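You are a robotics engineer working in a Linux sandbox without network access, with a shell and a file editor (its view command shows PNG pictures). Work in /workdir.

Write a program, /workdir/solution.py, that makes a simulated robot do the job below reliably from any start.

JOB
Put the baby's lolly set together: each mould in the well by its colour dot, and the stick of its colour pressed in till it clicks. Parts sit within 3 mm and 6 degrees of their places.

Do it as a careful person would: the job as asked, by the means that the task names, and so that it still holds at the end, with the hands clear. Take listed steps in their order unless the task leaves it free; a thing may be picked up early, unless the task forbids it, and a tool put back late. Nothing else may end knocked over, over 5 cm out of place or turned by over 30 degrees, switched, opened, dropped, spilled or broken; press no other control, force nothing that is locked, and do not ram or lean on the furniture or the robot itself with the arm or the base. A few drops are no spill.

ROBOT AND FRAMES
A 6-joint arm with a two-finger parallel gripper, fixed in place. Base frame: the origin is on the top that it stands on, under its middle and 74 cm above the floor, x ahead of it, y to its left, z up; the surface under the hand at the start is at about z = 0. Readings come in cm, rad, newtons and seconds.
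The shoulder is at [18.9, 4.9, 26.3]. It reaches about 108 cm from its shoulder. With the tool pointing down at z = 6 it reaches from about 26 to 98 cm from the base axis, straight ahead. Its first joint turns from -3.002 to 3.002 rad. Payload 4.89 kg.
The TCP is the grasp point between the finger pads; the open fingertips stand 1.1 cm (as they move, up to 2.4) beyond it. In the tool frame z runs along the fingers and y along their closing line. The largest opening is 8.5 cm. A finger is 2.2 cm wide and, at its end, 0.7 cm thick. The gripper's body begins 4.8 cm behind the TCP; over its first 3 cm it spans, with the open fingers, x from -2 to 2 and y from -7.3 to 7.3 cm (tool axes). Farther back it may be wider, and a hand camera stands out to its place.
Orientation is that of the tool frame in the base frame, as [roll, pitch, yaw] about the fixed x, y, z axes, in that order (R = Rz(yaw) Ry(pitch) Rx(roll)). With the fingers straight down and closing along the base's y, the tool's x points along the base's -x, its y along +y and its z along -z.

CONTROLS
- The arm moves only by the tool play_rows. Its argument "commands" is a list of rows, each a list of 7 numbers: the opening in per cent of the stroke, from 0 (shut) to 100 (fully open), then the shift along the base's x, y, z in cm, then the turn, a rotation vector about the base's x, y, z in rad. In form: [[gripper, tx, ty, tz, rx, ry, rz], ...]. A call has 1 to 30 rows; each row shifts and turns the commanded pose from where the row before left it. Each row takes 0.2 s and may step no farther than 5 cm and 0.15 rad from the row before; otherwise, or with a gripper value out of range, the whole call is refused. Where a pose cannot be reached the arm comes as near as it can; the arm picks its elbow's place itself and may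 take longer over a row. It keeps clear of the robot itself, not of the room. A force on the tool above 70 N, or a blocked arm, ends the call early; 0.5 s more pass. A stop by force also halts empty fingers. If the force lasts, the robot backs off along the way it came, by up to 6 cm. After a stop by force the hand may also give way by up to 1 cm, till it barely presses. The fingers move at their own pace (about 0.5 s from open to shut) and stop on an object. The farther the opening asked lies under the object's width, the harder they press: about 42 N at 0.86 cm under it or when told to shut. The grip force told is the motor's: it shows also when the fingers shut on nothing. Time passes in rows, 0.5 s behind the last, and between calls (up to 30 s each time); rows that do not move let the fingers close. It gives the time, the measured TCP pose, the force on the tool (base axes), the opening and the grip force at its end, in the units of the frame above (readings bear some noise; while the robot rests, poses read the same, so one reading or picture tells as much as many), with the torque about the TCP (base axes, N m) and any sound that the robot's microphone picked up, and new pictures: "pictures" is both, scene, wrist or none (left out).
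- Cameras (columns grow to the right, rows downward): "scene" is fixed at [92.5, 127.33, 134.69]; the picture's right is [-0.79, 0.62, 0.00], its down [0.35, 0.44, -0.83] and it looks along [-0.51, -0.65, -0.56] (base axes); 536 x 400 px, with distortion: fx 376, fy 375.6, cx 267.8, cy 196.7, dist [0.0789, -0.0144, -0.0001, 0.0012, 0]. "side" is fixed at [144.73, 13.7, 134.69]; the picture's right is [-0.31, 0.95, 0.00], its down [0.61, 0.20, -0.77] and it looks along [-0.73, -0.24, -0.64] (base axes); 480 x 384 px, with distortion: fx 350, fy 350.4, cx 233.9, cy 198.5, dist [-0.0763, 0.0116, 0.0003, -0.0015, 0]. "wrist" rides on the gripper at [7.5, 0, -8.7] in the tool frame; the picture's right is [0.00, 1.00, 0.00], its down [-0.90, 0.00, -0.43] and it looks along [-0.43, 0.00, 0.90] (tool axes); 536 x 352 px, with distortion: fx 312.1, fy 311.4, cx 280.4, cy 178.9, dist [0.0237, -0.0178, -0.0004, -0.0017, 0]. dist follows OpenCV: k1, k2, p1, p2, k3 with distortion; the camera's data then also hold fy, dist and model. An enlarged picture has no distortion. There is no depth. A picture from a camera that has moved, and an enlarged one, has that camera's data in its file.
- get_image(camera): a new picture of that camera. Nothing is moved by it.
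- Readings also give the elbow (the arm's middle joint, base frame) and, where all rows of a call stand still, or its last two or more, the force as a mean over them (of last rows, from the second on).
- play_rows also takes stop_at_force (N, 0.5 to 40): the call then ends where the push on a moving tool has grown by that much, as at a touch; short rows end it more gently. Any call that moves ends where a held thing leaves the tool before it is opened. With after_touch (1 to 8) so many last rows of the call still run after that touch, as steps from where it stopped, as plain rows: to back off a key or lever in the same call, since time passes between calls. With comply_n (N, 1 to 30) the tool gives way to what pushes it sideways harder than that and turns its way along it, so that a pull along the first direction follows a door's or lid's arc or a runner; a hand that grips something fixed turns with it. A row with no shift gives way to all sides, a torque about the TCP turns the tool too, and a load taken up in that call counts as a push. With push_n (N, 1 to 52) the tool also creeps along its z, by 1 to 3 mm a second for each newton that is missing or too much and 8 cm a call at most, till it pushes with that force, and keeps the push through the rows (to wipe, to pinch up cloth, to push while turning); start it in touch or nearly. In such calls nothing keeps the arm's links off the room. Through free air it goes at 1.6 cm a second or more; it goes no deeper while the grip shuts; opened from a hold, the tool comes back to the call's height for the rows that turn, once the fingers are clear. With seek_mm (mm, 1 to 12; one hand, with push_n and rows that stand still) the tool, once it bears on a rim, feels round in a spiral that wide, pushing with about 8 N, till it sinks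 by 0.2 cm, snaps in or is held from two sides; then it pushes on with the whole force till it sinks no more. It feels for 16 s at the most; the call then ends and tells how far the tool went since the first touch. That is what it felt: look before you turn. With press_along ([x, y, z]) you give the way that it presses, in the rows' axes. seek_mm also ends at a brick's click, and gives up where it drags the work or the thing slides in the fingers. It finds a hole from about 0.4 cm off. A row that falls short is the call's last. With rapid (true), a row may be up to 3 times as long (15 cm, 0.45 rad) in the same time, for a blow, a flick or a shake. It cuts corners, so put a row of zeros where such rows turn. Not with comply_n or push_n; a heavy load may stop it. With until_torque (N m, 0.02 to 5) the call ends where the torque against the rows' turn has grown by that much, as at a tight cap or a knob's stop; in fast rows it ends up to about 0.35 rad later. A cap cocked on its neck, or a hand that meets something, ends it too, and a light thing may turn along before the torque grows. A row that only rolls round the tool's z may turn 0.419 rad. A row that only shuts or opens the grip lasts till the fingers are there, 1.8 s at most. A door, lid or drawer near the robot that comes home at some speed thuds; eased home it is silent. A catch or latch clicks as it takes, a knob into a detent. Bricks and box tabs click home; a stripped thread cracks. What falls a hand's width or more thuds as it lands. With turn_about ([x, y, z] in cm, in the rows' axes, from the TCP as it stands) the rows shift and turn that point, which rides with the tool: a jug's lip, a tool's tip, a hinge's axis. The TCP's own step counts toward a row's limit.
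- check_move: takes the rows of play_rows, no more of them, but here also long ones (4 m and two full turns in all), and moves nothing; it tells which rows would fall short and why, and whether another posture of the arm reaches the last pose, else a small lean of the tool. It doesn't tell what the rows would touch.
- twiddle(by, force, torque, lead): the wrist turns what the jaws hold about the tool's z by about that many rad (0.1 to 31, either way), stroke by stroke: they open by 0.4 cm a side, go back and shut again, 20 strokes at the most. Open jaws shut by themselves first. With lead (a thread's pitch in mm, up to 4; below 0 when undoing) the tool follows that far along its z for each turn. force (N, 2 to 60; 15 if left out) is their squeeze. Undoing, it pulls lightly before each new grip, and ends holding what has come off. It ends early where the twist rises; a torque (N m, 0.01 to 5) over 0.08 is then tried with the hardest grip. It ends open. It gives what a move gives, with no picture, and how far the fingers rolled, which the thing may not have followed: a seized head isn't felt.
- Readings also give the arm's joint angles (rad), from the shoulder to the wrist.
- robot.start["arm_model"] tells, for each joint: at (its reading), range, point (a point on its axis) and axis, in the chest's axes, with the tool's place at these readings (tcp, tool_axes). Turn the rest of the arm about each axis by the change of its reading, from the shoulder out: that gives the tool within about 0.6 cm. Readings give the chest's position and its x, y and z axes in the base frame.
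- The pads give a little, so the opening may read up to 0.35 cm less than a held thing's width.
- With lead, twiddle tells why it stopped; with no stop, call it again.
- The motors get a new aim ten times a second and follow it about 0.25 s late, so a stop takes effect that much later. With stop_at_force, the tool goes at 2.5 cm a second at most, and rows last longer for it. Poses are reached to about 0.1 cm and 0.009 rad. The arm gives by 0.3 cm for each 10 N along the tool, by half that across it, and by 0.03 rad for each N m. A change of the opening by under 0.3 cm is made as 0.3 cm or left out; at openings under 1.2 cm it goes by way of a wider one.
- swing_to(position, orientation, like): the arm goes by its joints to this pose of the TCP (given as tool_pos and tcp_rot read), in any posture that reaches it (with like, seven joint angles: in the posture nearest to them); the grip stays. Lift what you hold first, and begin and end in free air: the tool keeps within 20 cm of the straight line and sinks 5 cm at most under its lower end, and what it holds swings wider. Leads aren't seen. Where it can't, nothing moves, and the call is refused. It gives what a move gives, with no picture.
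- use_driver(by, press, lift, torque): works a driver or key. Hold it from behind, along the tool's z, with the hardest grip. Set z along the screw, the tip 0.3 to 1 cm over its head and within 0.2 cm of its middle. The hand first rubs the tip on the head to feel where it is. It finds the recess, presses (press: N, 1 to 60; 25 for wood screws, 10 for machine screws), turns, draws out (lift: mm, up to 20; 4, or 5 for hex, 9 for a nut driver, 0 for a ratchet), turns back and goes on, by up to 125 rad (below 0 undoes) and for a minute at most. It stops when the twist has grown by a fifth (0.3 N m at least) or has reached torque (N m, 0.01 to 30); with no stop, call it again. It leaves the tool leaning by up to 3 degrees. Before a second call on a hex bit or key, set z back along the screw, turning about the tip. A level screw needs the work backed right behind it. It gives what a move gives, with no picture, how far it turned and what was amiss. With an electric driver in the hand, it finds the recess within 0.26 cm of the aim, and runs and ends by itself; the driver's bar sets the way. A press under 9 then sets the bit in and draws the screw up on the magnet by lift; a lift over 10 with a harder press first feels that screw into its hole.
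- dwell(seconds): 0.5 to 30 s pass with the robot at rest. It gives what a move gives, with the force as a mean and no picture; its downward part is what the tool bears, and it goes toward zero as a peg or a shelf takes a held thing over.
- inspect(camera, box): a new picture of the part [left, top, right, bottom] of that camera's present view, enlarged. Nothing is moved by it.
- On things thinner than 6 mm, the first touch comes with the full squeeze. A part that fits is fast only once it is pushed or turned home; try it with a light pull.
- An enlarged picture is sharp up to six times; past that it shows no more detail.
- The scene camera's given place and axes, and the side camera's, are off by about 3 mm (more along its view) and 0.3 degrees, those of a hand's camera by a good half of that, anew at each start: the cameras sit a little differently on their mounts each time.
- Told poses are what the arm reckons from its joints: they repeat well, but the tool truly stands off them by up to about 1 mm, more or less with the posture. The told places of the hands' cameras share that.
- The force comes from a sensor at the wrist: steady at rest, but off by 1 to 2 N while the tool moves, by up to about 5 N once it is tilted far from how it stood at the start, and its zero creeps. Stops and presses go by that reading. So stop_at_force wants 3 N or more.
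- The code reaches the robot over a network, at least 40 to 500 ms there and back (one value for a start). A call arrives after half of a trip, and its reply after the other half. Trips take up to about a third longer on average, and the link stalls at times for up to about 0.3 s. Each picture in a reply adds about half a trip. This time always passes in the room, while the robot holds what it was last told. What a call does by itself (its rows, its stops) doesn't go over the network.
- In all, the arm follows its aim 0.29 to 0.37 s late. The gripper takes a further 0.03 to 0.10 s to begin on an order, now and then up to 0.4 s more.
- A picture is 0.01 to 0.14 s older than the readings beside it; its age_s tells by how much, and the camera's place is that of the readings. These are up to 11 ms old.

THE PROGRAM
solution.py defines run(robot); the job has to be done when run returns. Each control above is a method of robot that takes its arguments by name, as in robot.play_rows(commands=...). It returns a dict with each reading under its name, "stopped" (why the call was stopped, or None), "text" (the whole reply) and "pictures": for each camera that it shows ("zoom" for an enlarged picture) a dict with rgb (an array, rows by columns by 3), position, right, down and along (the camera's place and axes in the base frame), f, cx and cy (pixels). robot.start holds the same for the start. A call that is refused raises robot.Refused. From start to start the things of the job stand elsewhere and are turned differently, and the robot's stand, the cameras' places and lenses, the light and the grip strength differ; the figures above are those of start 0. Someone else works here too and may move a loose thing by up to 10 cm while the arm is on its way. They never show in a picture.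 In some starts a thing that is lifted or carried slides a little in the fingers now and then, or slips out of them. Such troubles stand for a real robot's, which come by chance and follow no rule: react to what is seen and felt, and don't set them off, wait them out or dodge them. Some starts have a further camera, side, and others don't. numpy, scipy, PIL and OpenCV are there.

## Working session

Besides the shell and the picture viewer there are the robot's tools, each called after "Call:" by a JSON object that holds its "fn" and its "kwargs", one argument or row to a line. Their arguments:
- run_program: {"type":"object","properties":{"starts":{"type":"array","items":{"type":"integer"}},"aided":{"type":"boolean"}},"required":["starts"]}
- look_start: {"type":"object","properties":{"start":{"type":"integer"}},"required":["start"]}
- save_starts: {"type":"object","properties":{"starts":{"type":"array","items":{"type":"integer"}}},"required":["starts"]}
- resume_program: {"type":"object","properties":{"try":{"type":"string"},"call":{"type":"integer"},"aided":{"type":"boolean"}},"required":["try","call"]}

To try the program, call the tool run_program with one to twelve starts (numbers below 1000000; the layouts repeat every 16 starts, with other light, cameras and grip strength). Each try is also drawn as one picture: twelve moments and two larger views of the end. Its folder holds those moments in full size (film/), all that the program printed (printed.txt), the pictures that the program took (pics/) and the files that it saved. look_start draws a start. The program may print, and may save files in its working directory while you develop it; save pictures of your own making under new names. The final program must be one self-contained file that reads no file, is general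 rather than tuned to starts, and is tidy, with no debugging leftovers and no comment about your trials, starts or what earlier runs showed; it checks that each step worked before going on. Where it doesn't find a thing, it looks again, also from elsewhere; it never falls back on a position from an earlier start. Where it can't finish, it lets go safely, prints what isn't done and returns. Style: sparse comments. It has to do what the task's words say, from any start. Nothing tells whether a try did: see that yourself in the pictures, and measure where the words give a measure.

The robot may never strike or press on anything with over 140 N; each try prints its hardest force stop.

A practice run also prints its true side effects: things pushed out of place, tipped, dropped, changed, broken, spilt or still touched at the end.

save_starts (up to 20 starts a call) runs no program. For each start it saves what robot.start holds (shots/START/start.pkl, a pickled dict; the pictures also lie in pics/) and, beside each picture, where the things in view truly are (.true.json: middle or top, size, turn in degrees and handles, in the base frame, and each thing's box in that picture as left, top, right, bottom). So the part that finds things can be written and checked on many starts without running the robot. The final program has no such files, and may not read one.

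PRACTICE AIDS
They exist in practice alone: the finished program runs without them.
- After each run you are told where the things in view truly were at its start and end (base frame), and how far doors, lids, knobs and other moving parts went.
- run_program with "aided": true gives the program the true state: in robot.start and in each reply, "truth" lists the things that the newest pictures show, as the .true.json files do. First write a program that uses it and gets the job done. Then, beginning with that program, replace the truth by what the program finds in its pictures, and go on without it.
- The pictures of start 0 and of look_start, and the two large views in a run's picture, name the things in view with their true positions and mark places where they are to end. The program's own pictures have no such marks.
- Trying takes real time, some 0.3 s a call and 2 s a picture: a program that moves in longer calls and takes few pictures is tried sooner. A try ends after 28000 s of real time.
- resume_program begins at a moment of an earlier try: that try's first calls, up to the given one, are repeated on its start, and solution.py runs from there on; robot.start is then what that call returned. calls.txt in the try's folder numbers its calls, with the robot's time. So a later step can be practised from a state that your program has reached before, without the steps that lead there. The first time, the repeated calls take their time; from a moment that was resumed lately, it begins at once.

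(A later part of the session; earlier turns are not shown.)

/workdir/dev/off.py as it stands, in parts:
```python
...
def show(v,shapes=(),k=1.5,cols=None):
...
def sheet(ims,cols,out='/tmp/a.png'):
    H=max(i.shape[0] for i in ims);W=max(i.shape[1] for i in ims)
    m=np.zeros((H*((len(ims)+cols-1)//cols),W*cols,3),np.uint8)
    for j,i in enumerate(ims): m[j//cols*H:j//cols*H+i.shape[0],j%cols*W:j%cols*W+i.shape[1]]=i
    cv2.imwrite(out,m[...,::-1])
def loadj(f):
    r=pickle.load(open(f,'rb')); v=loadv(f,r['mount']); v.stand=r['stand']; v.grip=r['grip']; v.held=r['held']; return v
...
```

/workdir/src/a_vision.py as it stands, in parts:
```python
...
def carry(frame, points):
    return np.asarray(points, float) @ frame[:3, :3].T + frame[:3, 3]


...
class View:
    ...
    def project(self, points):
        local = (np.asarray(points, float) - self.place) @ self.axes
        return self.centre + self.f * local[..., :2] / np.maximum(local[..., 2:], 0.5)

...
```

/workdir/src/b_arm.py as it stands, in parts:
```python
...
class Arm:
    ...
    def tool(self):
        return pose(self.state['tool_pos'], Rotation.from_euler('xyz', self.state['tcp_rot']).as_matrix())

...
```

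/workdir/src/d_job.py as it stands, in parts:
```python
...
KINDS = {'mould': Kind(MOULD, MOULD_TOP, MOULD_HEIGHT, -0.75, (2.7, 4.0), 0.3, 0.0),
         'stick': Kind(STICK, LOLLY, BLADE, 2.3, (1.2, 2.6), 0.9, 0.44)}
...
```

Call:
{"fn": "run_program", "kwargs": {
  "starts": [1001,2018,3035,4052,50069,60086,70103,80120,900137,100154,110171,120188]
}}

```text
start 1001: the program ran to its end; ended at 429 s after 351 calls; force stops 0; side effects: none; picture: runs/015_start1001/film.png
truly, at the start (base frame, cm): lolly stand middle [44.6, 6.4, 1.8], turned -135.0 degrees; red lolly mould middle [73.6, 26.2, 3.5], turned -135.0 degrees; yellow lolly mould middle [59.4, 24.8, 3.5], turned -135.0 degrees; green lolly mould middle [67.2, 32.6, 3.5], turned -135.0 degrees; blue lolly mould middle [65.8, 18.4, 3.5], turned -135.0 degrees; purple lolly mould middle [66.5, 25.5, 3.5], turned -135.0 degrees; red lolly stick middle [34.4, -25.0, 5.1], turned -52.0 degrees; yellow lolly stick middle [24.3, -12.3, 5.1], turned -52.0 degrees; green lolly stick middle [31.0, -20.8, 5.1], turned -52.0 degrees; blue lolly stick middle [20.9, -8.1, 5.1], turned -52.0 degrees; purple lolly stick middle [27.7, -16.6, 5.1], turned -52.0 degrees; leaflet middle [63.7, -12.2, 13.3], turned -135.0 degrees; cream stick tray middle [27.7, -16.6, 2.8], turned -142.0 degrees
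truly, at the end (base frame, cm): lolly stand middle [44.6, 6.4, 1.8], turned -135.0 degrees; red lolly mould middle [53.5, 14.0, 3.9], turned -135.0 degrees; yellow lolly mould middle [49.3, 9.9, 3.9], turned -134.0 degrees; green lolly mould middle [45.3, 5.7, 3.9], turned -135.0 degrees; blue lolly mould middle [41.1, 1.8, 3.9], turned -135.0 degrees; purple lolly mould middle [37.0, -2.3, 3.9], turned -135.0 degrees; red lolly stick middle [53.5, 14.0, 6.6], turned -135.0 degrees; yellow lolly stick middle [49.3, 9.9, 6.5], turned 45.0 degrees; green lolly stick middle [45.2, 5.8, 6.6], turned -135.0 degrees; blue lolly stick middle [41.2, 1.8, 6.5], turned 46.0 degrees; purple lolly stick middle [37.0, -2.4, 6.6], turned -135.0 degrees; cream stick tray middle [27.7, -16.6, 2.8], turned -142.0 degrees; leaflet middle [63.7, -12.2, 13.3], turned -135.0 degrees; blue bar middle [32.3, 3.4, -22.7], turned -135.0 degrees; new bar middle [36.2, 7.2, -22.7], turned -135.0 degrees; yellow bar middle [40.0, 11.0, -22.7], turned -135.0 degrees
429 s (call 351): The lolly set is put together.

start 2018: the program ran to its end; ended at 432 s after 358 calls; force stops 0; side effects: none; picture: runs/015_start2018/film.png
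truly, at the start (base frame, cm): lolly stand middle [50.3, -26.2, 1.8], turned 176.0 degrees; red lolly mould middle [87.3, -34.7, 3.5], turned -172.0 degrees; yellow lolly mould middle [75.1, -27.4, 3.5], turned -172.0 degrees; green lolly mould middle [86.0, -25.8, 3.5], turned -172.0 degrees; blue lolly mould middle [76.4, -36.3, 3.5], turned -172.0 degrees; purple lolly mould middle [81.2, -31.0, 3.5], turned -172.0 degrees; red lolly stick middle [22.1, -41.3, 5.1], turned -92.0 degrees; yellow lolly stick middle [22.6, -25.1, 5.1], turned -92.0 degrees; green lolly stick middle [22.2, -35.9, 5.1], turned -92.0 degrees; blue lolly stick middle [22.7, -19.7, 5.1], turned -92.0 degrees; purple lolly stick middle [22.4, -30.5, 5.1], turned -92.0 degrees
truly, at the end (base frame, cm): lolly stand middle [50.3, -26.2, 1.8], turned 176.0 degrees; red lolly mould middle [61.7, -27.9, 3.9], turned 177.0 degrees; yellow lolly mould middle [56.0, -27.4, 3.9], turned 176.0 degrees; green lolly mould middle [50.1, -27.0, 3.9], turned 177.0 degrees; blue lolly mould middle [44.4, -26.7, 3.9], turned 176.0 degrees; purple lolly mould middle [38.6, -26.1, 3.9], turned 176.0 degrees; red lolly stick middle [61.7, -27.8, 6.5], turned -4.0 degrees; yellow lolly stick middle [56.0, -27.4, 6.5], turned -4.0 degrees; green lolly stick middle [50.1, -27.0, 6.5], turned -4.0 degrees; blue lolly stick middle [44.4, -26.6, 6.6], turned -4.0 degrees; purple lolly stick middle [38.6, -26.1, 6.5], turned -4.0 degrees; cream stick tray middle [22.4, -30.5, 2.8], turned 178.0 degrees; leaflet middle [50.2, -53.5, 13.3], turned 180.0 degrees
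432 s (call 358): The lolly set is put together.

start 3035: the program ran to its end; ended at 595 s after 371 calls; force stops 0; side effects: none; picture: runs/015_start3035/film.png
truly, at the start (base frame, cm): lolly stand middle [49.8, -19.6, 1.8], turned -179.0 degrees; red lolly mould middle [88.7, -24.5, 3.5], turned -171.0 degrees; yellow lolly mould middle [76.4, -17.4, 3.5], turned -171.0 degrees; green lolly mould middle [87.2, -15.6, 3.5], turned -171.0 degrees; blue lolly mould middle [77.8, -26.3, 3.5], turned -171.0 degrees; purple lolly mould middle [82.5, -20.9, 3.5], turned -171.0 degrees; red lolly stick middle [23.2, -35.3, 5.1], turned -90.0 degrees; yellow lolly stick middle [23.2, -19.1, 5.1], turned -90.0 degrees; green lolly stick middle [23.2, -29.9, 5.1], turned -90.0 degrees; blue lolly stick middle [23.2, -13.7, 5.1], turned -90.0 degrees; purple lolly stick middle [23.2, -24.5, 5.1], turned -90.0 degrees; cream stick tray middle [23.2, -24.5, 2.8], turned 180.0 degrees; cream mould tray middle [82.5, -20.9, 0.7], turned -171.0 degrees; leaflet middle [50.2, -46.4, 13.3], turned 180.0 degrees
truly, at the end (base frame, cm): lolly stand middle [49.8, -19.6, 1.8], turned -179.0 degrees; red lolly mould middle [61.5, -20.3, 3.9], turned -179.0 degrees; yellow lolly mould middle [76.4, -16.6, 3.5], turned -170.0 degrees; green lolly mould middle [49.9, -20.5, 3.9], turned -178.0 degrees; blue lolly mould middle [44.0, -20.5, 3.9], turned -179.0 degrees; purple lolly mould middle [38.3, -20.6, 3.9], turned -179.0 degrees; red lolly stick middle [61.4, -20.3, 6.6], turned 2.0 degrees; yellow lolly stick middle [23.2, -19.1, 5.1], turned -90.0 degrees; green lolly stick middle [49.9, -20.5, 6.5], turned 1.0 degrees; blue lolly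 stick middle [44.0, -20.5, 6.5], turned 1.0 degrees; purple lolly stick middle [38.3, -20.7, 6.5], turned 1.0 degrees; cream stick tray middle [23.2, -24.5, 2.8], turned -180.0 degrees; leaflet middle [50.2, -46.4, 13.3], turned 180.0 degrees
204 s (call 129): yellow mould: the mould did not go into its well
224 s (call 142): yellow mould: the mould did not go into its well
245 s (call 155): yellow mould: the mould did not go into its well
265 s (call 168): yellow mould: the mould did not go into its well
595 s (call 371): Not done: yellow mould, yellow stick

start 4052: the program ran to its end; ended at 400 s after 347 calls; force stops 0; side effects: none; picture: runs/015_start4052/film.png
truly, at the start (base frame, cm): lolly stand middle [47.5, -20.7, 1.8], turned 159.0 degrees; red lolly mould middle [82.0, -31.4, 3.5], turned 180.0 degrees; yellow lolly mould middle [71.0, -22.3, 3.5], turned 180.0 degrees; green lolly mould middle [82.0, -22.4, 3.5], turned 180.0 degrees; blue lolly mould middle [71.0, -31.3, 3.5], turned 180.0 degrees; purple lolly mould middle [76.5, -26.9, 3.5], turned 180.0 degrees; red lolly stick middle [18.1, -38.7, 5.1], turned -91.0 degrees; yellow lolly stick middle [18.5, -22.5, 5.1], turned -91.0 degrees; green lolly stick middle [18.3, -33.3, 5.1], turned -91.0 degrees; blue lolly stick middle [18.6, -17.1, 5.1], turned -91.0 degrees; purple lolly stick middle [18.4, -27.9, 5.1], turned -91.0 degrees; cream stick tray middle [18.4, -27.9, 2.8], turned 179.0 degrees; leaflet middle [46.7, -50.0, 13.3], turned 180.0 degrees
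truly, at the end (base frame, cm): lolly stand middle [47.5, -20.7, 1.8], turned 159.0 degrees; red lolly mould middle [58.0, -25.6, 3.9], turned 160.0 degrees; yellow lolly mould middle [52.5, -23.4, 3.9], turned 160.0 degrees; green lolly mould middle [47.1, -21.4, 3.9], turned 159.0 degrees; blue lolly mould middle [41.7, -19.3, 3.9], turned 160.0 degrees; purple lolly mould middle [36.3, -17.2, 3.9], turned 159.0 degrees; red lolly stick middle [58.0, -25.5, 6.6], turned -21.0 degrees; yellow lolly stick middle [52.5, -23.4, 6.5], turned -21.0 degrees; green lolly stick middle [47.1, -21.4, 6.6], turned -21.0 degrees; blue lolly stick middle [41.7, -19.3, 6.6], turned -21.0 degrees; purple lolly stick middle [36.3, -17.2, 6.6], turned -21.0 degrees; cream stick tray middle [18.4, -27.9, 2.8], turned 179.0 degrees; leaflet middle [46.7, -50.0, 13.3], turned 180.0 degrees; cream mould tray middle [76.5, -26.9, 0.7], turned 180.0 degrees
400 s (call 347): The lolly set is put together.

start 50069: the program ran to its end; ended at 413 s after 349 calls; force stops 0; side effects: none; picture: runs/015_start50069/film.png
truly, at the start (base frame, cm): lolly stand middle [46.1, -22.0, 1.8], turned 178.0 degrees; red lolly mould middle [83.8, -31.7, 3.5], turned 170.0 degrees; yellow lolly mould middle [74.4, -21.0, 3.5], turned 170.0 degrees; green lolly mould middle [85.3, -22.8, 3.5], turned 170.0 degrees; blue lolly mould middle [72.9, -29.8, 3.5], turned 170.0 degrees; purple lolly mould middle [79.1, -26.3, 3.5], turned 170.0 degrees; red lolly stick middle [16.7, -38.2, 5.1], turned -98.0 degrees; yellow lolly stick middle [19.0, -22.2, 5.1], turned -98.0 degrees; green lolly stick middle [17.5, -32.9, 5.1], turned -98.0 degrees; blue lolly stick middle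 [19.8, -16.8, 5.1], turned -98.0 degrees; purple lolly stick middle [18.3, -27.5, 5.1], turned -98.0 degrees; cream stick tray middle [18.3, -27.5, 2.8], turned 172.0 degrees; leaflet middle [46.7, -50.0, 13.3], turned 180.0 degrees
truly, at the end (base frame, cm): lolly stand middle [46.1, -22.0, 1.8], turned 178.0 degrees; red lolly mould middle [57.7, -23.2, 3.9], turned 178.0 degrees; yellow lolly mould middle [51.9, -23.0, 3.9], turned 178.0 degrees; green lolly mould middle [46.1, -22.8, 3.9], turned 178.0 degrees; blue lolly mould middle [40.3, -22.6, 3.9], turned 178.0 degrees; purple lolly mould middle [34.5, -22.3, 3.9], turned 178.0 degrees; red lolly stick middle [57.7, -23.3, 6.5], turned -2.0 degrees; yellow lolly stick middle [51.9, -23.0, 6.6], turned -2.0 degrees; green lolly stick middle [46.1, -22.8, 6.5], turned -2.0 degrees; blue lolly stick middle [40.3, -22.5, 6.5], turned -2.0 degrees; purple lolly stick middle [34.5, -22.4, 6.6], turned -2.0 degrees; cream stick tray middle [18.2, -27.7, 2.8], turned 172.0 degrees; leaflet middle [46.7, -50.0, 13.3], turned 180.0 degrees; orange bar middle [52.1, -16.9, -22.7], turned 180.0 degrees; toy xylophone middle [46.7, -16.9, -23.8], turned 180.0 degrees; scrap tray middle [19.7, -16.9, -24.9], turned 180.0 degrees
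413 s (call 349): The lolly set is put together.

start 60086: the program ran to its end; ended at 506 s after 346 calls; force stops 0; side effects: none; picture: runs/015_start60086/film.png
truly, at the start (base frame, cm): lolly stand middle [46.7, -23.5, 1.8], turned 180.0 degrees; red lolly mould middle [82.8, -30.5, 3.5], turned -176.0 degrees; yellow lolly mould middle [71.2, -22.4, 3.5], turned -176.0 degrees; green lolly mould middle [82.1, -21.5, 3.5], turned -176.0 degrees; blue lolly mould middle [71.9, -31.3, 3.5], turned -176.0 degrees; purple lolly mould middle [77.0, -26.4, 3.5], turned -176.0 degrees; red lolly stick middle [17.8, -37.9, 5.1], turned -90.0 degrees; yellow lolly stick middle [17.8, -21.7, 5.1], turned -90.0 degrees; green lolly stick middle [17.8, -32.5, 5.1], turned -90.0 degrees; blue lolly stick middle [17.8, -16.3, 5.1], turned -90.0 degrees; purple lolly stick middle [17.8, -27.1, 5.1], turned -90.0 degrees; leaflet middle [46.7, -50.0, 13.3], turned 180.0 degrees; cream stick tray middle [17.8, -27.1, 2.8], turned -180.0 degrees
truly, at the end (base frame, cm): lolly stand middle [46.7, -23.5, 1.8], turned 180.0 degrees; red lolly mould middle [58.4, -24.4, 3.9], turned 179.0 degrees; yellow lolly mould middle [52.5, -24.3, 3.9], turned -179.0 degrees; green lolly mould middle [46.7, -24.3, 3.9], turned -179.0 degrees; blue lolly mould middle [41.0, -24.3, 3.9], turned 180.0 degrees; purple lolly mould middle [35.1, -24.3, 3.9], turned 180.0 degrees; red lolly stick middle [58.4, -24.3, 6.6], turned 0.0 degrees; yellow lolly stick middle [52.5, -24.4, 6.5], turned 0.0 degrees; green lolly stick middle [46.7, -24.3, 6.6], turned 0.0 degrees; blue lolly stick middle [40.9, -24.3, 6.6], turned 0.0 degrees; purple lolly stick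 middle [35.1, -24.3, 6.6], turned 0.0 degrees; cream stick tray middle [17.8, -27.1, 2.8], turned -180.0 degrees; leaflet middle [46.7, -50.0, 13.3], turned 180.0 degrees
506 s (call 346): The lolly set is put together.

start 70103: the program ran to its end; ended at 460 s after 348 calls; force stops 0; side effects: none; picture: runs/015_start70103/film.png
truly, at the start (base frame, cm): lolly stand middle [46.5, -22.7, 1.8], turned -179.0 degrees; red lolly mould middle [83.1, -31.4, 3.5], turned -176.0 degrees; yellow lolly mould middle [71.4, -23.2, 3.5], turned -176.0 degrees; green lolly mould middle [82.4, -22.4, 3.5], turned -176.0 degrees; blue lolly mould middle [72.1, -32.2, 3.5], turned -176.0 degrees; purple lolly mould middle [77.2, -27.3, 3.5], turned -176.0 degrees; red lolly stick middle [19.7, -38.8, 5.1], turned -90.0 degrees; yellow lolly stick middle [19.7, -22.6, 5.1], turned -90.0 degrees; green lolly stick middle [19.7, -33.4, 5.1], turned -90.0 degrees; blue lolly stick middle [19.7, -17.2, 5.1], turned -90.0 degrees; purple lolly stick middle [19.7, -28.0, 5.1], turned -90.0 degrees; leaflet middle [46.7, -50.0, 13.3], turned 180.0 degrees; cream stick tray middle [19.7, -28.0, 2.8], turned 180.0 degrees
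truly, at the end (base frame, cm): lolly stand middle [46.5, -22.7, 1.8], turned -179.0 degrees; red lolly mould middle [58.1, -23.2, 3.9], turned -178.0 degrees; yellow lolly mould middle [52.2, -23.4, 3.9], turned -178.0 degrees; green lolly mould middle [46.5, -23.5, 3.9], turned -178.0 degrees; blue lolly mould middle [40.7, -23.7, 3.9], turned -177.0 degrees; purple lolly mould middle [35.0, -23.8, 3.9], turned -178.0 degrees; red lolly stick middle [58.1, -23.2, 6.5], turned 1.0 degrees; yellow lolly stick middle [52.2, -23.4, 6.5], turned 1.0 degrees; green lolly stick middle [46.5, -23.5, 6.6], turned 1.0 degrees; blue lolly stick middle [40.7, -23.6, 6.6], turned 1.0 degrees; purple lolly stick middle [35.0, -23.8, 6.5], turned 1.0 degrees; cream stick tray middle [19.7, -28.0, 2.8], turned -180.0 degrees; leaflet middle [46.7, -50.0, 13.3], turned 180.0 degrees; wooden thumb knob middle [41.3, -12.9, -21.3], turned 180.0 degrees; blue bar middle [35.9, -16.9, -22.7], turned 180.0 degrees; new bar middle [41.3, -16.9, -22.7], turned 180.0 degrees
460 s (call 348): The lolly set is put together.

start 80120: the program ran to its end; ended at 466 s after 348 calls; force stops 0; side effects: none; picture: runs/015_start80120/film.png
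truly, at the start (base frame, cm): lolly stand middle [45.9, -22.9, 1.8], turned -165.0 degrees; red lolly mould middle [81.4, -28.0, 3.5], turned -180.0 degrees; yellow lolly mould middle [70.3, -19.1, 3.5], turned -180.0 degrees; green lolly mould middle [81.3, -19.0, 3.5], turned -180.0 degrees; blue lolly mould middle [70.4, -28.1, 3.5], turned -180.0 degrees; purple lolly mould middle [75.8, -23.5, 3.5], turned -180.0 degrees; red lolly stick middle [19.7, -38.8, 5.1], turned -90.0 degrees; yellow lolly stick middle [19.7, -22.6, 5.1], turned -90.0 degrees; green lolly stick middle [19.7, -33.4, 5.1], turned -90.0 degrees; blue lolly stick middle [19.7, -17.2, 5.1], turned -90.0 degrees; purple lolly stick middle [19.7, -28.0, 5.1], turned -90.0 degrees
truly, at the end (base frame, cm): lolly stand middle [45.9, -22.9, 1.8], turned -165.0 degrees; red lolly mould middle [57.3, -20.7, 3.9], turned -164.0 degrees; yellow lolly mould middle [51.8, -22.2, 3.9], turned -165.0 degrees; green lolly mould middle [46.2, -23.6, 3.9], turned -165.0 degrees; blue lolly mould middle [40.5, -25.2, 3.9], turned -165.0 degrees; purple lolly mould middle [34.9, -26.6, 3.9], turned -164.0 degrees; red lolly stick middle [57.3, -20.7, 6.5], turned 16.0 degrees; yellow lolly stick middle [51.8, -22.1, 6.5], turned 15.0 degrees; green lolly stick middle [46.2, -23.6, 6.6], turned 15.0 degrees; blue lolly stick middle [40.5, -25.2, 6.6], turned 15.0 degrees; purple lolly stick middle [34.9, -26.6, 6.5], turned 15.0 degrees; cream stick tray middle [19.7, -28.0, 2.8], turned -180.0 degrees; leaflet middle [46.7, -50.0, 13.3], turned 180.0 degrees; cream mould tray middle [75.8, -23.5, 0.7], turned -180.0 degrees
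466 s (call 348): The lolly set is put together.

start 900137: the program ran to its end; ended at 521 s after 371 calls; force stops 0; side effects: none; picture: runs/015_start900137/film.png
truly, at the start (base frame, cm): lolly stand middle [44.6, 6.4, 1.8], turned -135.0 degrees; red lolly mould middle [73.6, 26.2, 3.5], turned -135.0 degrees; yellow lolly mould middle [59.4, 24.8, 3.5], turned -135.0 degrees; green lolly mould middle [67.2, 32.5, 3.5], turned -135.0 degrees; blue lolly mould middle [65.8, 18.4, 3.5], turned -135.0 degrees; purple lolly mould middle [66.5, 25.5, 3.5], turned -135.0 degrees; red lolly stick middle [34.4, -25.0, 5.1], turned -52.0 degrees; yellow lolly stick middle [24.3, -12.3, 5.1], turned -52.0 degrees; green lolly stick middle [31.0, -20.8, 5.1], turned -52.0 degrees; blue lolly stick middle [20.9, -8.1, 5.1], turned -52.0 degrees; purple lolly stick middle [27.7, -16.6, 5.1], turned -52.0 degrees; leaflet middle [63.7, -12.2, 13.3], turned -135.0 degrees; cream stick tray middle [27.7, -16.6, 2.8], turned -142.0 degrees; cream mould tray middle [66.5, 25.5, 0.7], turned -135.0 degrees
truly, at the end (base frame, cm): lolly stand middle [44.6, 6.4, 1.8], turned -135.0 degrees; red lolly mould middle [53.4, 14.0, 3.9], turned -135.0 degrees; yellow lolly mould middle [49.3, 10.0, 3.9], turned -135.0 degrees; green lolly mould middle [45.2, 5.8, 3.9], turned -135.0 degrees; blue lolly mould middle [41.0, 1.6, 3.9], turned -135.0 degrees; purple lolly mould middle [36.9, -2.3, 3.9], turned -135.0 degrees; red lolly stick middle [53.3, 14.0, 6.6], turned -135.0 degrees; yellow lolly stick middle [49.3, 10.0, 6.5], turned 45.0 degrees; green lolly stick middle [45.2, 5.8, 6.6], turned -135.0 degrees; blue lolly stick middle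 [41.0, 1.7, 6.6], turned 45.0 degrees; purple lolly stick middle [36.9, -2.4, 6.6], turned -135.0 degrees; cream stick tray middle [27.6, -16.5, 2.8], turned -142.0 degrees; leaflet middle [63.7, -12.2, 13.3], turned -135.0 degrees; blue bar middle [32.3, 3.4, -22.7], turned -135.0 degrees; new bar middle [36.2, 7.2, -22.7], turned -135.0 degrees; yellow bar middle [40.0, 11.0, -22.7], turned -135.0 degrees
394 s (call 285): blue stick: the arm was stopped
521 s (call 371): The lolly set is put together.

start 100154: the program ran to its end; ended at 421 s after 355 calls; force stops 0; side effects: none; picture: runs/015_start100154/film.png
truly, at the start (base frame, cm): lolly stand middle [49.8, -25.3, 1.8], turned -169.0 degrees; red lolly mould middle [86.1, -33.1, 3.5], turned -174.0 degrees; yellow lolly mould middle [74.3, -25.2, 3.5], turned -174.0 degrees; green lolly mould middle [85.2, -24.2, 3.5], turned -174.0 degrees; blue lolly mould middle [75.2, -34.2, 3.5], turned -174.0 degrees; purple lolly mould middle [80.2, -29.2, 3.5], turned -174.0 degrees; red lolly stick middle [21.9, -42.4, 5.1], turned -96.0 degrees; yellow lolly stick middle [23.5, -26.3, 5.1], turned -96.0 degrees; green lolly stick middle [22.4, -37.0, 5.1], turned -96.0 degrees; blue lolly stick middle [24.0, -20.9, 5.1], turned -96.0 degrees; purple lolly stick middle [22.9, -31.6, 5.1], turned -96.0 degrees; leaflet middle [50.2, -53.5, 13.3], turned 180.0 degrees; cream stick tray middle [22.9, -31.6, 2.8], turned 174.0 degrees
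truly, at the end (base frame, cm): lolly stand middle [49.8, -25.3, 1.8], turned -169.0 degrees; red lolly mould middle [61.3, -23.9, 3.9], turned -168.0 degrees; yellow lolly mould middle [55.7, -25.0, 3.9], turned -170.0 degrees; green lolly mould middle [49.9, -26.0, 3.9], turned -169.0 degrees; blue lolly mould middle [44.2, -27.1, 3.9], turned -169.0 degrees; purple lolly mould middle [38.6, -28.3, 3.9], turned -169.0 degrees; red lolly stick middle [61.3, -23.9, 6.5], turned 11.0 degrees; yellow lolly stick middle [55.7, -24.9, 6.6], turned 11.0 degrees; green lolly stick middle [49.9, -26.0, 6.5], turned 11.0 degrees; blue lolly stick middle [44.2, -27.2, 6.6], turned 11.0 degrees; purple lolly stick middle [38.6, -28.2, 6.5], turned 11.0 degrees; cream stick tray middle [22.9, -31.6, 2.8], turned 174.0 degrees; leaflet middle [50.2, -53.5, 13.3], turned 180.0 degrees
421 s (call 355): The lolly set is put together.

start 110171: the program ran to its end; ended at 460 s after 354 calls; force stops 0; side effects: none; picture: runs/015_start110171/film.png
truly, at the start (base frame, cm): lolly stand middle [49.8, -19.6, 1.8], turned -179.0 degrees; red lolly mould middle [88.7, -24.5, 3.5], turned -171.0 degrees; yellow lolly mould middle [76.4, -17.4, 3.5], turned -171.0 degrees; green lolly mould middle [87.2, -15.6, 3.5], turned -171.0 degrees; blue lolly mould middle [77.8, -26.3, 3.5], turned -171.0 degrees; purple lolly mould middle [82.5, -20.9, 3.5], turned -171.0 degrees; red lolly stick middle [23.2, -35.3, 5.1], turned -90.0 degrees; yellow lolly stick middle [23.2, -19.1, 5.1], turned -90.0 degrees; green lolly stick middle [23.2, -29.9, 5.1], turned -90.0 degrees; blue lolly stick middle [23.2, -13.7, 5.1], turned -90.0 degrees; purple lolly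 stick middle [23.2, -24.5, 5.1], turned -90.0 degrees; leaflet middle [50.2, -46.4, 13.3], turned 180.0 degrees; cream stick tray middle [23.2, -24.5, 2.8], turned 180.0 degrees
truly, at the end (base frame, cm): lolly stand middle [49.8, -19.6, 1.8], turned -179.0 degrees; red lolly mould middle [61.4, -20.2, 3.9], turned -179.0 degrees; yellow lolly mould middle [55.6, -20.4, 3.9], turned -179.0 degrees; green lolly mould middle [49.7, -20.5, 3.9], turned -179.0 degrees; blue lolly mould middle [44.0, -20.5, 3.9], turned -179.0 degrees; purple lolly mould middle [38.2, -20.5, 3.9], turned -179.0 degrees; red lolly stick middle [61.4, -20.3, 6.5], turned 1.0 degrees; yellow lolly stick middle [55.6, -20.3, 6.6], turned 1.0 degrees; green lolly stick middle [49.7, -20.5, 6.5], turned 1.0 degrees; blue lolly stick middle [44.0, -20.5, 6.6], turned 1.0 degrees; purple lolly stick middle [38.2, -20.5, 6.5], turned 1.0 degrees; cream stick tray middle [23.2, -24.5, 2.8], turned 180.0 degrees; leaflet middle [50.2, -46.4, 13.3], turned 180.0 degrees; toy xylophone middle [50.2, -13.4, -23.8], turned 180.0 degrees; scrap tray middle [23.2, -13.4, -24.9], turned 180.0 degrees
460 s (call 354): The lolly set is put together.

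start 120188: the program ran to its end; ended at 464 s after 350 calls; force stops 0; side effects: none; picture: runs/015_start120188/film.png
truly, at the start (base frame, cm): lolly stand middle [49.7, -23.8, 1.8], turned -175.0 degrees; red lolly mould middle [86.7, -33.3, 3.5], turned -170.0 degrees; yellow lolly mould middle [74.3, -26.4, 3.5], turned -170.0 degrees; green lolly mould middle [85.1, -24.5, 3.5], turned -170.0 degrees; blue lolly mould middle [75.9, -35.3, 3.5], turned -170.0 degrees; purple lolly mould middle [80.5, -29.9, 3.5], turned -170.0 degrees; red lolly stick middle [19.3, -41.1, 5.1], turned -101.0 degrees; yellow lolly stick middle [22.4, -25.2, 5.1], turned -101.0 degrees; green lolly stick middle [20.3, -35.8, 5.1], turned -101.0 degrees; blue lolly stick middle [23.4, -19.9, 5.1], turned -101.0 degrees; purple lolly stick middle [21.3, -30.5, 5.1], turned -101.0 degrees; leaflet middle [50.2, -53.5, 13.3], turned 180.0 degrees; cream stick tray middle [21.3, -30.5, 2.8], turned 169.0 degrees; cream mould tray middle [80.5, -29.9, 0.7], turned -170.0 degrees
truly, at the end (base frame, cm): lolly stand middle [49.7, -23.8, 1.8], turned -175.0 degrees; red lolly mould middle [61.3, -23.5, 3.9], turned -175.0 degrees; yellow lolly mould middle [55.5, -24.0, 3.9], turned -174.0 degrees; green lolly mould middle [49.8, -24.6, 3.9], turned -173.0 degrees; blue lolly mould middle [44.0, -25.1, 3.9], turned -174.0 degrees; purple lolly mould middle [38.2, -25.7, 3.9], turned -174.0 degrees; red lolly stick middle [61.3, -23.5, 6.5], turned 5.0 degrees; yellow lolly stick middle [55.5, -24.1, 6.6], turned 5.0 degrees; green lolly stick middle [49.8, -24.6, 6.6], turned 6.0 degrees; blue lolly stick middle [44.0, -25.1, 6.5], turned 6.0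 degrees; purple lolly stick middle [38.2, -25.7, 6.5], turned 6.0 degrees; cream stick tray middle [21.3, -30.5, 2.8], turned 169.0 degrees; leaflet middle [50.2, -53.5, 13.3], turned 180.0 degrees; yellow bar middle [50.2, -20.5, -22.7], turned 180.0 degrees; orange bar middle [55.6, -20.5, -22.7], turned 180.0 degrees; toy xylophone middle [50.2, -20.5, -23.8], turned 180.0 degrees
464 s (call 350): The lolly set is put together.
```

```bash
cd /workdir; n=$(grep -n "yellow mould" runs/015_start3035/trace.txt | grep "remeasure<pick" | head -1 | cut -d: -f1); awk -v n=$n 'NR>=n-1 && NR<=n+62' runs/015_start3035/trace.txt | grep -v prior | cut -c1-200
```

```text
 166.2 #105 LOOK v025 pick<fit_in drift [0.01 -0.00 -0.06] bearing 100 slant 0
 166.2      fit remeasure<pick yellow mould score 0.96 [76.39 -17.45 3.31] yaw 9.0 tilt 0.1 moved [0.457 0.008]
 170.4 #106 pick<fit_in 12 [76.34 -17.48 11.29] F [-0.1 -0.3 0.0] M [0.04 -0.02 0.00] w 4.29 0.0 j7 0.977 
 170.4 #107 LOOK v026 pick<fit_in drift [-0.02 -0.03 -0.01] bearing 99 slant 0
 170.4      fit remeasure<pick yellow mould score 0.99 [76.37 -17.43 3.46] yaw 9.2 tilt 0.1 moved [0.157 0.004]
 174.0 #108 pick<fit_in 9 [76.36 -17.48 6.99] F [0.1 -0.2 0.2] M [0.04 0.00 0.00] w 4.29 0.1 j7 0.977 
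 174.0 #109 LOOK v027 pick<fit_in drift [-0.01 -0.04 0.02] bearing 99 slant 0
 174.0      fit remeasure<pick yellow mould score 0.94 [76.42 -17.43 3.44] yaw 10.2 tilt 0.1 moved [0.050 0.017]
 176.0 #110 pick<fit_in 1 [76.40 -17.40 6.91] F [-0.1 -0.2 0.2] M [0.02 -0.01 -0.01] w 4.29 0.1 j7 0.96 
 178.2 #111 clasp<pick 3 [76.41 -17.43 6.98] F [0.2 -0.5 0.2] M [0.08 0.03 0.00] w 2.63 18.2 j7 0.96 
 181.1 #112 deliver<fit_in 9 [76.39 -17.41 19.08] F [0.1 -0.3 -0.9] M [0.02 0.02 -0.02] w 2.63 18.2 j7 0.96 
 184.3 #114 travel<see_stand 8 [55.60 -18.57 19.27] F [0.5 -0.2 -0.4] M [0.04 0.07 0.00] w 2.63 17.9 j7 0.901 
 184.3 #115 LOOK v028 see_stand<deliver drift [0.00 0.02 0.02] bearing 91 slant 6
 184.3      stand True 5 [49.80 -19.63 3.60] 0.91 shift [-0.014 0.006 -0.001] mount [0.19 -0.01 -0.10]
 187.6 #118 travel<deliver 3 [55.61 -20.34 19.14] F [0.1 0.0 -0.1] M [0.02 0.02 -0.02] w 2.63 18.3 j7 0.913 
 187.6 #119 LOOK v029 deliver<fit_in drift [-0.00 -0.00 0.03] bearing 91 slant 0
 187.6      stand True 5 [49.84 -19.64 3.60] 0.91 shift [0.045 -0.013 -0.000] mount [0.19 -0.01 -0.10]
 187.6      fit check_grip<deliver yellow mould score 0.80 [55.71 -20.94 15.05] yaw 0.2 tilt 8.4 moved [1.230 0.148]
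 187.6      fit check_grip<deliver yellow mould score 0.82 [55.71 -20.92 15.07] yaw 0.4 tilt 7.8 moved [0.963 0.165]
 187.6      fit check_grip<deliver yellow mould score 0.76 [55.73 -20.97 15.02] yaw 0.0 tilt 7.5 moved [1.402 0.431]
 187.6      fit check_grip<deliver yellow mould score 0.73 [55.66 -20.26 15.79] yaw 0.4 tilt 0.5 moved [0.958 0.013]
 190.8 #121 travel<deliver 4 [55.55 -19.21 19.57] F [-0.1 -0.2 -0.5] M [0.01 -0.04 -0.03] w 2.63 17.7 j7 0.974 
 190.8 #122 LOOK v030 deliver<fit_in drift [-0.00 -0.04 0.01] bearing 92 slant 8
 190.8      stand True 5 [49.80 -19.64 3.60] 0.94 shift [-0.041 -0.001 0.000] mount [0.19 -0.01 -0.10]
 190.8      fit check_grip<deliver yellow mould score 0.63 [55.65 -20.48 15.37] yaw 0.6 tilt 3.9 moved [0.282 0.068]
 190.8      fit check_grip<deliver yellow mould score 0.87 [55.51 -20.05 15.80] yaw 0.9 tilt 4.1 moved [0.805 0.372]
 190.8      fit check_grip<deliver yellow mould score 0.74 [55.57 -19.82 15.98] yaw 0.3 tilt 8.4 moved [0.915 0.154]
 190.8      fit check_grip<deliver yellow mould score 0.59 [55.67 -20.26 15.56] yaw 1.1 tilt 8.9 moved [1.024 0.156]
 193.8 #124 travel<deliver 3 [55.68 -19.78 19.37] F [-0.2 -0.2 -0.1] M [0.03 -0.05 0.00] w 2.63 18.0 j7 0.941 
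 193.8 #125 LOOK v031 deliver<fit_in drift [0.01 0.00 -0.03] bearing 92 slant 4
 193.8      stand True 5 [49.82 -19.64 3.60] 0.95 shift [0.013 -0.000 0.000] mount [0.19 -0.01 -0.10]
 193.8      fit check_grip<deliver yellow mould score 0.72 [55.69 -20.78 15.13] yaw 0.3 tilt 2.7 moved [0.708 0.050]
 193.8      fit check_grip<deliver yellow mould score 0.75 [55.66 -20.97 14.96] yaw 0.6 tilt 10.2 moved [1.177 0.122]
 193.8      fit check_grip<deliver yellow mould score 0.78 [55.69 -20.73 15.21] yaw 0.1 tilt 2.1 moved [0.783 0.331]
 193.8      fit check_grip<deliver yellow mould score 0.79 [55.70 -20.82 15.12] yaw 0.2 tilt 2.1 moved [0.615 0.041]
 198.7 #126 seat<deliver 15 [55.71 -19.78 11.91] F [0.2 -0.2 -0.2] M [0.02 0.03 -0.01] w 2.63 17.8 j7 0.941 
 198.7 #127 LOOK v032 seat<deliver drift [0.03 -0.00 -0.01] bearing 92 slant 4
 198.7      stand True 4 [49.83 -19.64 3.60] 0.92 shift [0.018 0.004 -0.000] mount [0.19 -0.01 -0.10]
 198.7      fit check_grip<seat yellow mould score 0.89 [55.71 -20.93 7.53] yaw 0.2 tilt 7.0 moved [1.130 0.123]
 201.2 #128 seat<deliver 3 [55.68 -18.62 11.94] F [0.5 0.1 -0.1] M [0.00 0.05 -0.01] w 2.63 17.5 j7 0.991 
 204.1 #129 seat<deliver 18 [55.65 -18.70 10.14] F [0.4 -0.3 -0.6] M [0.05 0.06 -0.01] w 2.63 17.5 j7 0.99 stopped in row 10: the force on the tool changed by as much as was asked; the commanded pose 
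 204.1 !!!! yellow mould: the mould did not go into its well
 206.6 #130 withdraw<fit_in 7 [55.64 -18.71 19.83] F [0.0 0.1 -0.8] M [-0.02 -0.02 -0.01] w 2.63 17.8 j7 0.99 
 207.9 #131 deliver<fit_in 1 [55.63 -18.70 19.83] F [0.2 -0.2 -0.8] M [0.02 0.00 -0.01] w 2.63 18.2 j7 0.99 
 210.5 #133 travel<see_stand 5 [55.63 -18.59 20.55] F [-0.5 -0.5 -0.4] M [0.07 -0.08 -0.03] w 2.63 18.0 j7 0.901 
 210.5 #134 LOOK v033 see_stand<deliver drift [0.01 0.01 0.05] bearing 91 slant 6
 210.5      stand True 5 [49.81 -19.63 3.60] 0.93 shift [-0.026 0.012 0.000] mount [0.19 -0.01 -0.10]
 214.2 #137 travel<deliver 5 [55.62 -18.60 19.86] F [0.6 0.2 0.2] M [-0.01 0.07 -0.02] w 2.63 18.0 j7 0.991 
 214.2 #138 LOOK v034 deliver<fit_in drift [-0.00 0.04 0.04] bearing 92 slant 11
 214.2      stand True 5 [49.82 -19.65 3.60] 0.94 shift [0.010 -0.021 0.000] mount [0.19 -0.01 -0.10]
 214.2      fit check_grip<deliver yellow mould score 0.74 [55.68 -20.34 15.69] yaw 0.6 tilt 4.8 moved [0.186 0.081]
```

```bash
cd /workdir; grep -B22 -A40 '!!!! blue' runs/015_start900137/trace.txt | cut -c1-190
```

```text
 364.8 #267 deliver<fit_in 8 [21.03 -8.26 20.46] F [0.0 0.6 0.1] M [-0.10 -0.02 0.02] w 2.6 21.5 j7 2.897 
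 371.5 #269 travel<see_stand 28 [39.78 2.99 19.61] F [0.2 0.1 -0.3] M [-0.03 0.02 -0.01] w 2.6 21.2 j7 0.431 
 371.5 #270 LOOK v062 see_stand<deliver drift [-0.01 0.00 -0.01] bearing 135 slant 6
 371.5      stand True 4 [44.56 6.41 3.60] 44.96 shift [-0.001 -0.008 0.000] mount [0.03 0.02 -0.20]
 376.3 #273 travel<deliver 15 [40.68 1.42 20.48] F [0.7 0.3 -0.5] M [-0.06 0.08 0.03] w 2.6 21.4 j7 -1.482 
 376.3 #274 LOOK v063 deliver<fit_in drift [0.00 0.01 0.03] bearing 225 slant 25
 376.3      stand True 3 [44.55 6.42 3.60] 44.96 shift [-0.016 0.008 0.000] mount [0.03 0.02 -0.20]
 376.3      fit check_grip<deliver blue stick score 0.95 [40.63 1.51 16.78] yaw 44.6 tilt 4.7 moved [0.447 0.081]
 376.3          prior [41.02 1.77 16.64] yaw 44.8 tilt 0.2 slide [0.315 0.085 -0.305 -0.005 0.080 0.006]
 378.4 #276 travel<deliver 3 [40.90 1.43 20.32] F [0.2 0.1 -0.1] M [-0.07 0.04 0.05] w 2.6 21.5 j7 -1.557 
 378.4 #277 LOOK v064 deliver<fit_in drift [0.06 -0.03 0.03] bearing 225 slant 30
 378.4      stand True 3 [44.55 6.42 3.60] 44.93 shift [0.006 0.004 -0.001] mount [0.03 0.02 -0.20]
 378.4      fit check_grip<deliver blue stick score 0.89 [41.14 1.78 16.55] yaw 45.2 tilt 1.8 moved [0.144 0.029]
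 378.4          prior [41.08 1.70 16.64] yaw 45.1 tilt 0.1 slide [-0.052 0.012 0.134 -0.002 0.029 -0.001]
 381.7 #278 deliver<fit_in 10 [40.81 1.47 15.75] F [0.6 0.0 0.1] M [-0.04 0.08 0.03] w 2.6 20.8 j7 -1.559 
 384.1 #279 deliver<fit_in 8 [40.83 1.48 13.00] F [0.9 0.4 -0.1] M [-0.10 0.10 0.05] w 2.6 21.7 j7 -1.557 
 385.8 #280 press<deliver 4 [40.84 1.47 12.57] F [1.3 0.1 -0.1] M [-0.04 0.16 0.09] w 2.6 21.0 j7 -1.557 
 387.4 #281 press<deliver 4 [40.84 1.46 12.07] F [1.2 0.0 0.1] M [-0.07 0.17 0.07] w 2.6 21.6 j7 -1.557 
 389.1 #282 press<deliver 4 [40.83 1.44 11.61] F [0.4 -0.2 0.5] M [-0.08 0.08 0.04] w 2.6 21.0 j7 -1.559 
 390.7 #283 press<deliver 4 [40.81 1.45 11.16] F [1.0 0.5 -0.2] M [-0.09 0.11 0.05] w 2.6 21.5 j7 -1.559 
 392.4 #284 press<deliver 4 [40.83 1.47 11.05] F [1.1 -0.3 -0.2] M [0.00 0.14 0.07] w 2.6 21.0 j7 -1.559 
 393.6 #285 press<deliver 2 [40.83 1.47 11.05] F [0.9 0.2 -0.2] M [-0.05 0.10 0.04] w 2.6 21.2 j7 -1.559 
 393.6 !!!! blue stick: the arm was stopped
 395.9 #286 withdraw<fit_in 7 [40.78 1.50 20.31] F [0.9 0.7 -0.4] M [-0.12 0.10 0.02] w 2.6 21.1 j7 -1.557 
 396.9 #287 deliver<fit_in 1 [40.78 1.49 20.28] F [0.9 0.3 -0.3] M [-0.08 0.11 0.04] w 2.6 21.3 j7 -1.559 
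 401.4 #289 travel<see_stand 16 [39.74 3.01 19.16] F [0.7 0.3 -0.2] M [-0.07 0.08 0.02] w 2.6 21.7 j7 0.442 
 401.4 #290 LOOK v065 see_stand<deliver drift [-0.03 0.01 0.04] bearing 135 slant 6
 401.4      stand True 4 [44.58 6.41 3.60] 44.96 shift [0.032 -0.013 0.001] mount [0.03 0.02 -0.20]
 406.2 #293 travel<deliver 15 [41.23 2.01 20.24] F [-0.3 0.4 -0.8] M [-0.11 -0.02 0.05] w 2.6 21.4 j7 2.354 
 406.2 #294 LOOK v066 deliver<fit_in drift [-0.00 -0.01 -0.03] bearing 45 slant 30
 406.2      stand False 2 [44.58 6.41 3.60] 44.96 shift [0.000 0.000 0.000] mount [0.03 0.02 -0.20]
 406.2      fit check_grip<deliver blue stick score 0.95 [40.83 1.66 16.60] yaw -135.1 tilt 4.5 moved [0.178 0.073]
 406.2          prior [41.02 1.73 16.56] yaw -135.2 tilt 0.3 slide [-0.149 -0.089 0.039 0.005 -0.073 -0.002]
 409.5 #295 deliver<fit_in 10 [41.20 1.90 15.75] F [-0.3 0.2 -0.7] M [-0.03 -0.06 0.05] w 2.6 21.0 j7 2.304 
 412.0 #296 deliver<fit_in 8 [41.22 1.92 13.02] F [0.0 0.7 -0.6] M [-0.10 0.02 0.08] w 2.6 21.0 j7 2.304 
 413.6 #297 press<deliver 4 [41.23 1.93 12.65] F [-0.1 0.6 0.9] M [-0.02 -0.06 0.07] w 2.6 21.5 j7 2.304 
 415.2 #298 press<deliver 4 [41.26 1.95 12.21] F [-0.9 0.5 3.1] M [-0.09 -0.07 0.09] w 2.6 21.0 j7 2.306 
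 416.9 #299 press<deliver 4 [41.25 1.95 11.79] F [0.3 0.8 4.8] M [-0.07 -0.04 0.05] w 2.6 21.6 j7 2.304 
 418.5 #300 press<deliver 4 [41.23 1.93 11.40] F [0.1 1.0 4.7] M [-0.12 -0.11 0.07] w 2.6 20.6 j7 2.304 
 420.2 #301 press<deliver 4 [41.24 1.94 10.92] F [-0.1 0.2 4.4] M [-0.12 0.00 0.03] w 2.6 21.3 j7 2.306 
 421.4 #302 press<deliver 2 [41.27 1.95 10.69] F [-1.1 0.2 4.5] M [-0.14 -0.03 0.09] w 2.6 21.7 j7 2.306 
 422.7 #303 press<deliver 2 [41.27 1.95 10.52] F [-0.6 0.4 5.1] M [-0.11 0.02 0.06] w 2.6 21.2 j7 2.306 
 423.9 #304 press<deliver 2 [41.30 1.88 10.31] F [-0.3 1.2 4.5] M [-0.02 -0.06 0.06] w 2.6 20.6 j7 2.302 heard: snap
 425.1 #305 press<deliver 1 [41.19 1.87 10.33] F [0.4 0.5 0.4] M [-0.01 0.02 0.04] w 2.6 21.2 j7 2.302 
 426.8 #306 let_go<set_down 3 [41.19 1.86 10.33] F [0.2 0.7 -0.4] M [-0.10 0.00 0.07] w 3.27 0.0 j7 2.302 
 428.6 #307 set_down<press 5 [43.32 3.98 16.64] F [0.2 0.3 -0.8] M [-0.06 0.05 0.00] w 3.27 0.1 j7 2.356 
 428.6 #308 LOOK v067 fit_in<work drift [-0.03 -0.05 0.01] bearing 45 slant 25
 428.6      fit remeasure<inspect blue stick score 0.95 [40.94 1.65 6.51] yaw 46.4 tilt 0.0 moved [0.148 0.025]
 434.2 #313 travel<pick 15 [66.28 25.49 16.70] F [0.4 0.1 -0.4] M [-0.05 0.05 -0.01] w 4.28 0.0 j7 0.948 
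 434.2 #314 LOOK v068 pick<fit_in drift [-0.06 0.02 0.01] bearing 137 slant 0
 434.2      fit remeasure<pick purple mould score 0.97 [66.51 25.47 3.37] yaw 45.1 tilt 0.0 moved [0.232 0.025]
 437.6 #315 pick<fit_in 11 [66.49 25.48 11.43] F [0.4 0.3 0.2] M [-0.06 0.05 0.02] w 4.28 0.1 j7 0.979 
 437.6 #316 LOOK v069 pick<fit_in drift [-0.02 0.00 0.04] bearing 135 slant 0
 437.6      fit remeasure<pick purple mould score 1.00 [66.44 25.51 3.48] yaw 44.7 tilt 0.1 moved [0.136 0.007]
 440.7 #317 pick<fit_in 9 [66.46 25.47 6.97] F [0.6 0.7 -0.6] M [-0.11 0.04 0.01] w 4.28 0.0 j7 0.984 
 440.7 #318 LOOK v070 pick<fit_in drift [0.01 -0.03 -0.01] bearing 135 slant 0
 440.7      fit remeasure<pick purple mould score 1.00 [66.44 25.54 3.51] yaw 44.7 tilt 0.1 moved [0.047 0.001]
 442.1 #319 pick<fit_in 1 [66.44 25.58 6.97] F [0.6 0.6 -0.1] M [-0.09 0.05 -0.01] w 4.28 0.0 j7 0.99 
 444.0 #320 clasp<pick 3 [66.44 25.59 6.97] F [0.4 0.4 -0.4] M [-0.08 0.00 -0.01] w 2.65 18.0 j7 0.99 
 446.6 #321 deliver<fit_in 9 [66.39 25.56 19.11] F [0.4 0.5 -1.2] M [-0.08 0.05 0.02] w 2.65 18.0 j7 0.99 
 449.9 #323 travel<see_stand 11 [39.82 3.03 19.16] F [0.7 0.7 -0.5] M [-0.13 0.11 0.03] w 2.65 17.2 j7 0.438 
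 449.9 #324 LOOK v071 see_stand<deliver drift [0.00 0.04 -0.06] bearing 135 slant 6
 449.9      stand True 5 [44.58 6.42 3.60] 44.96 shift [-0.006 0.008 -0.000] mount [0.03 0.02 -0.20]
```

```bash
cd /workdir; cat > dev/t6.py <<'E'
exec(open('/workdir/dev/off.py').read())
ims=[]
for a in sys.argv[1:]:
    r,n=a.split(':'); v=loadj(f'/workdir/runs/{r}/v{int(n):03d}.pkl'); c,k=v.held.split()
    T=v.tool@v.grip
    im=show(v,[(KINDS[k].body,T)],3,[c]); u=int(v.project(carry(T,[0,0,-1]))[0]*3)
    ims.append(im[300:1056,u-250:u+250])
sheet(ims,min(len(ims),4))
E
python3 dev/t6.py 015_start3035:28 015_start3035:29 015_start900137:62 015_start900137:63
```

```text
(no output)
```

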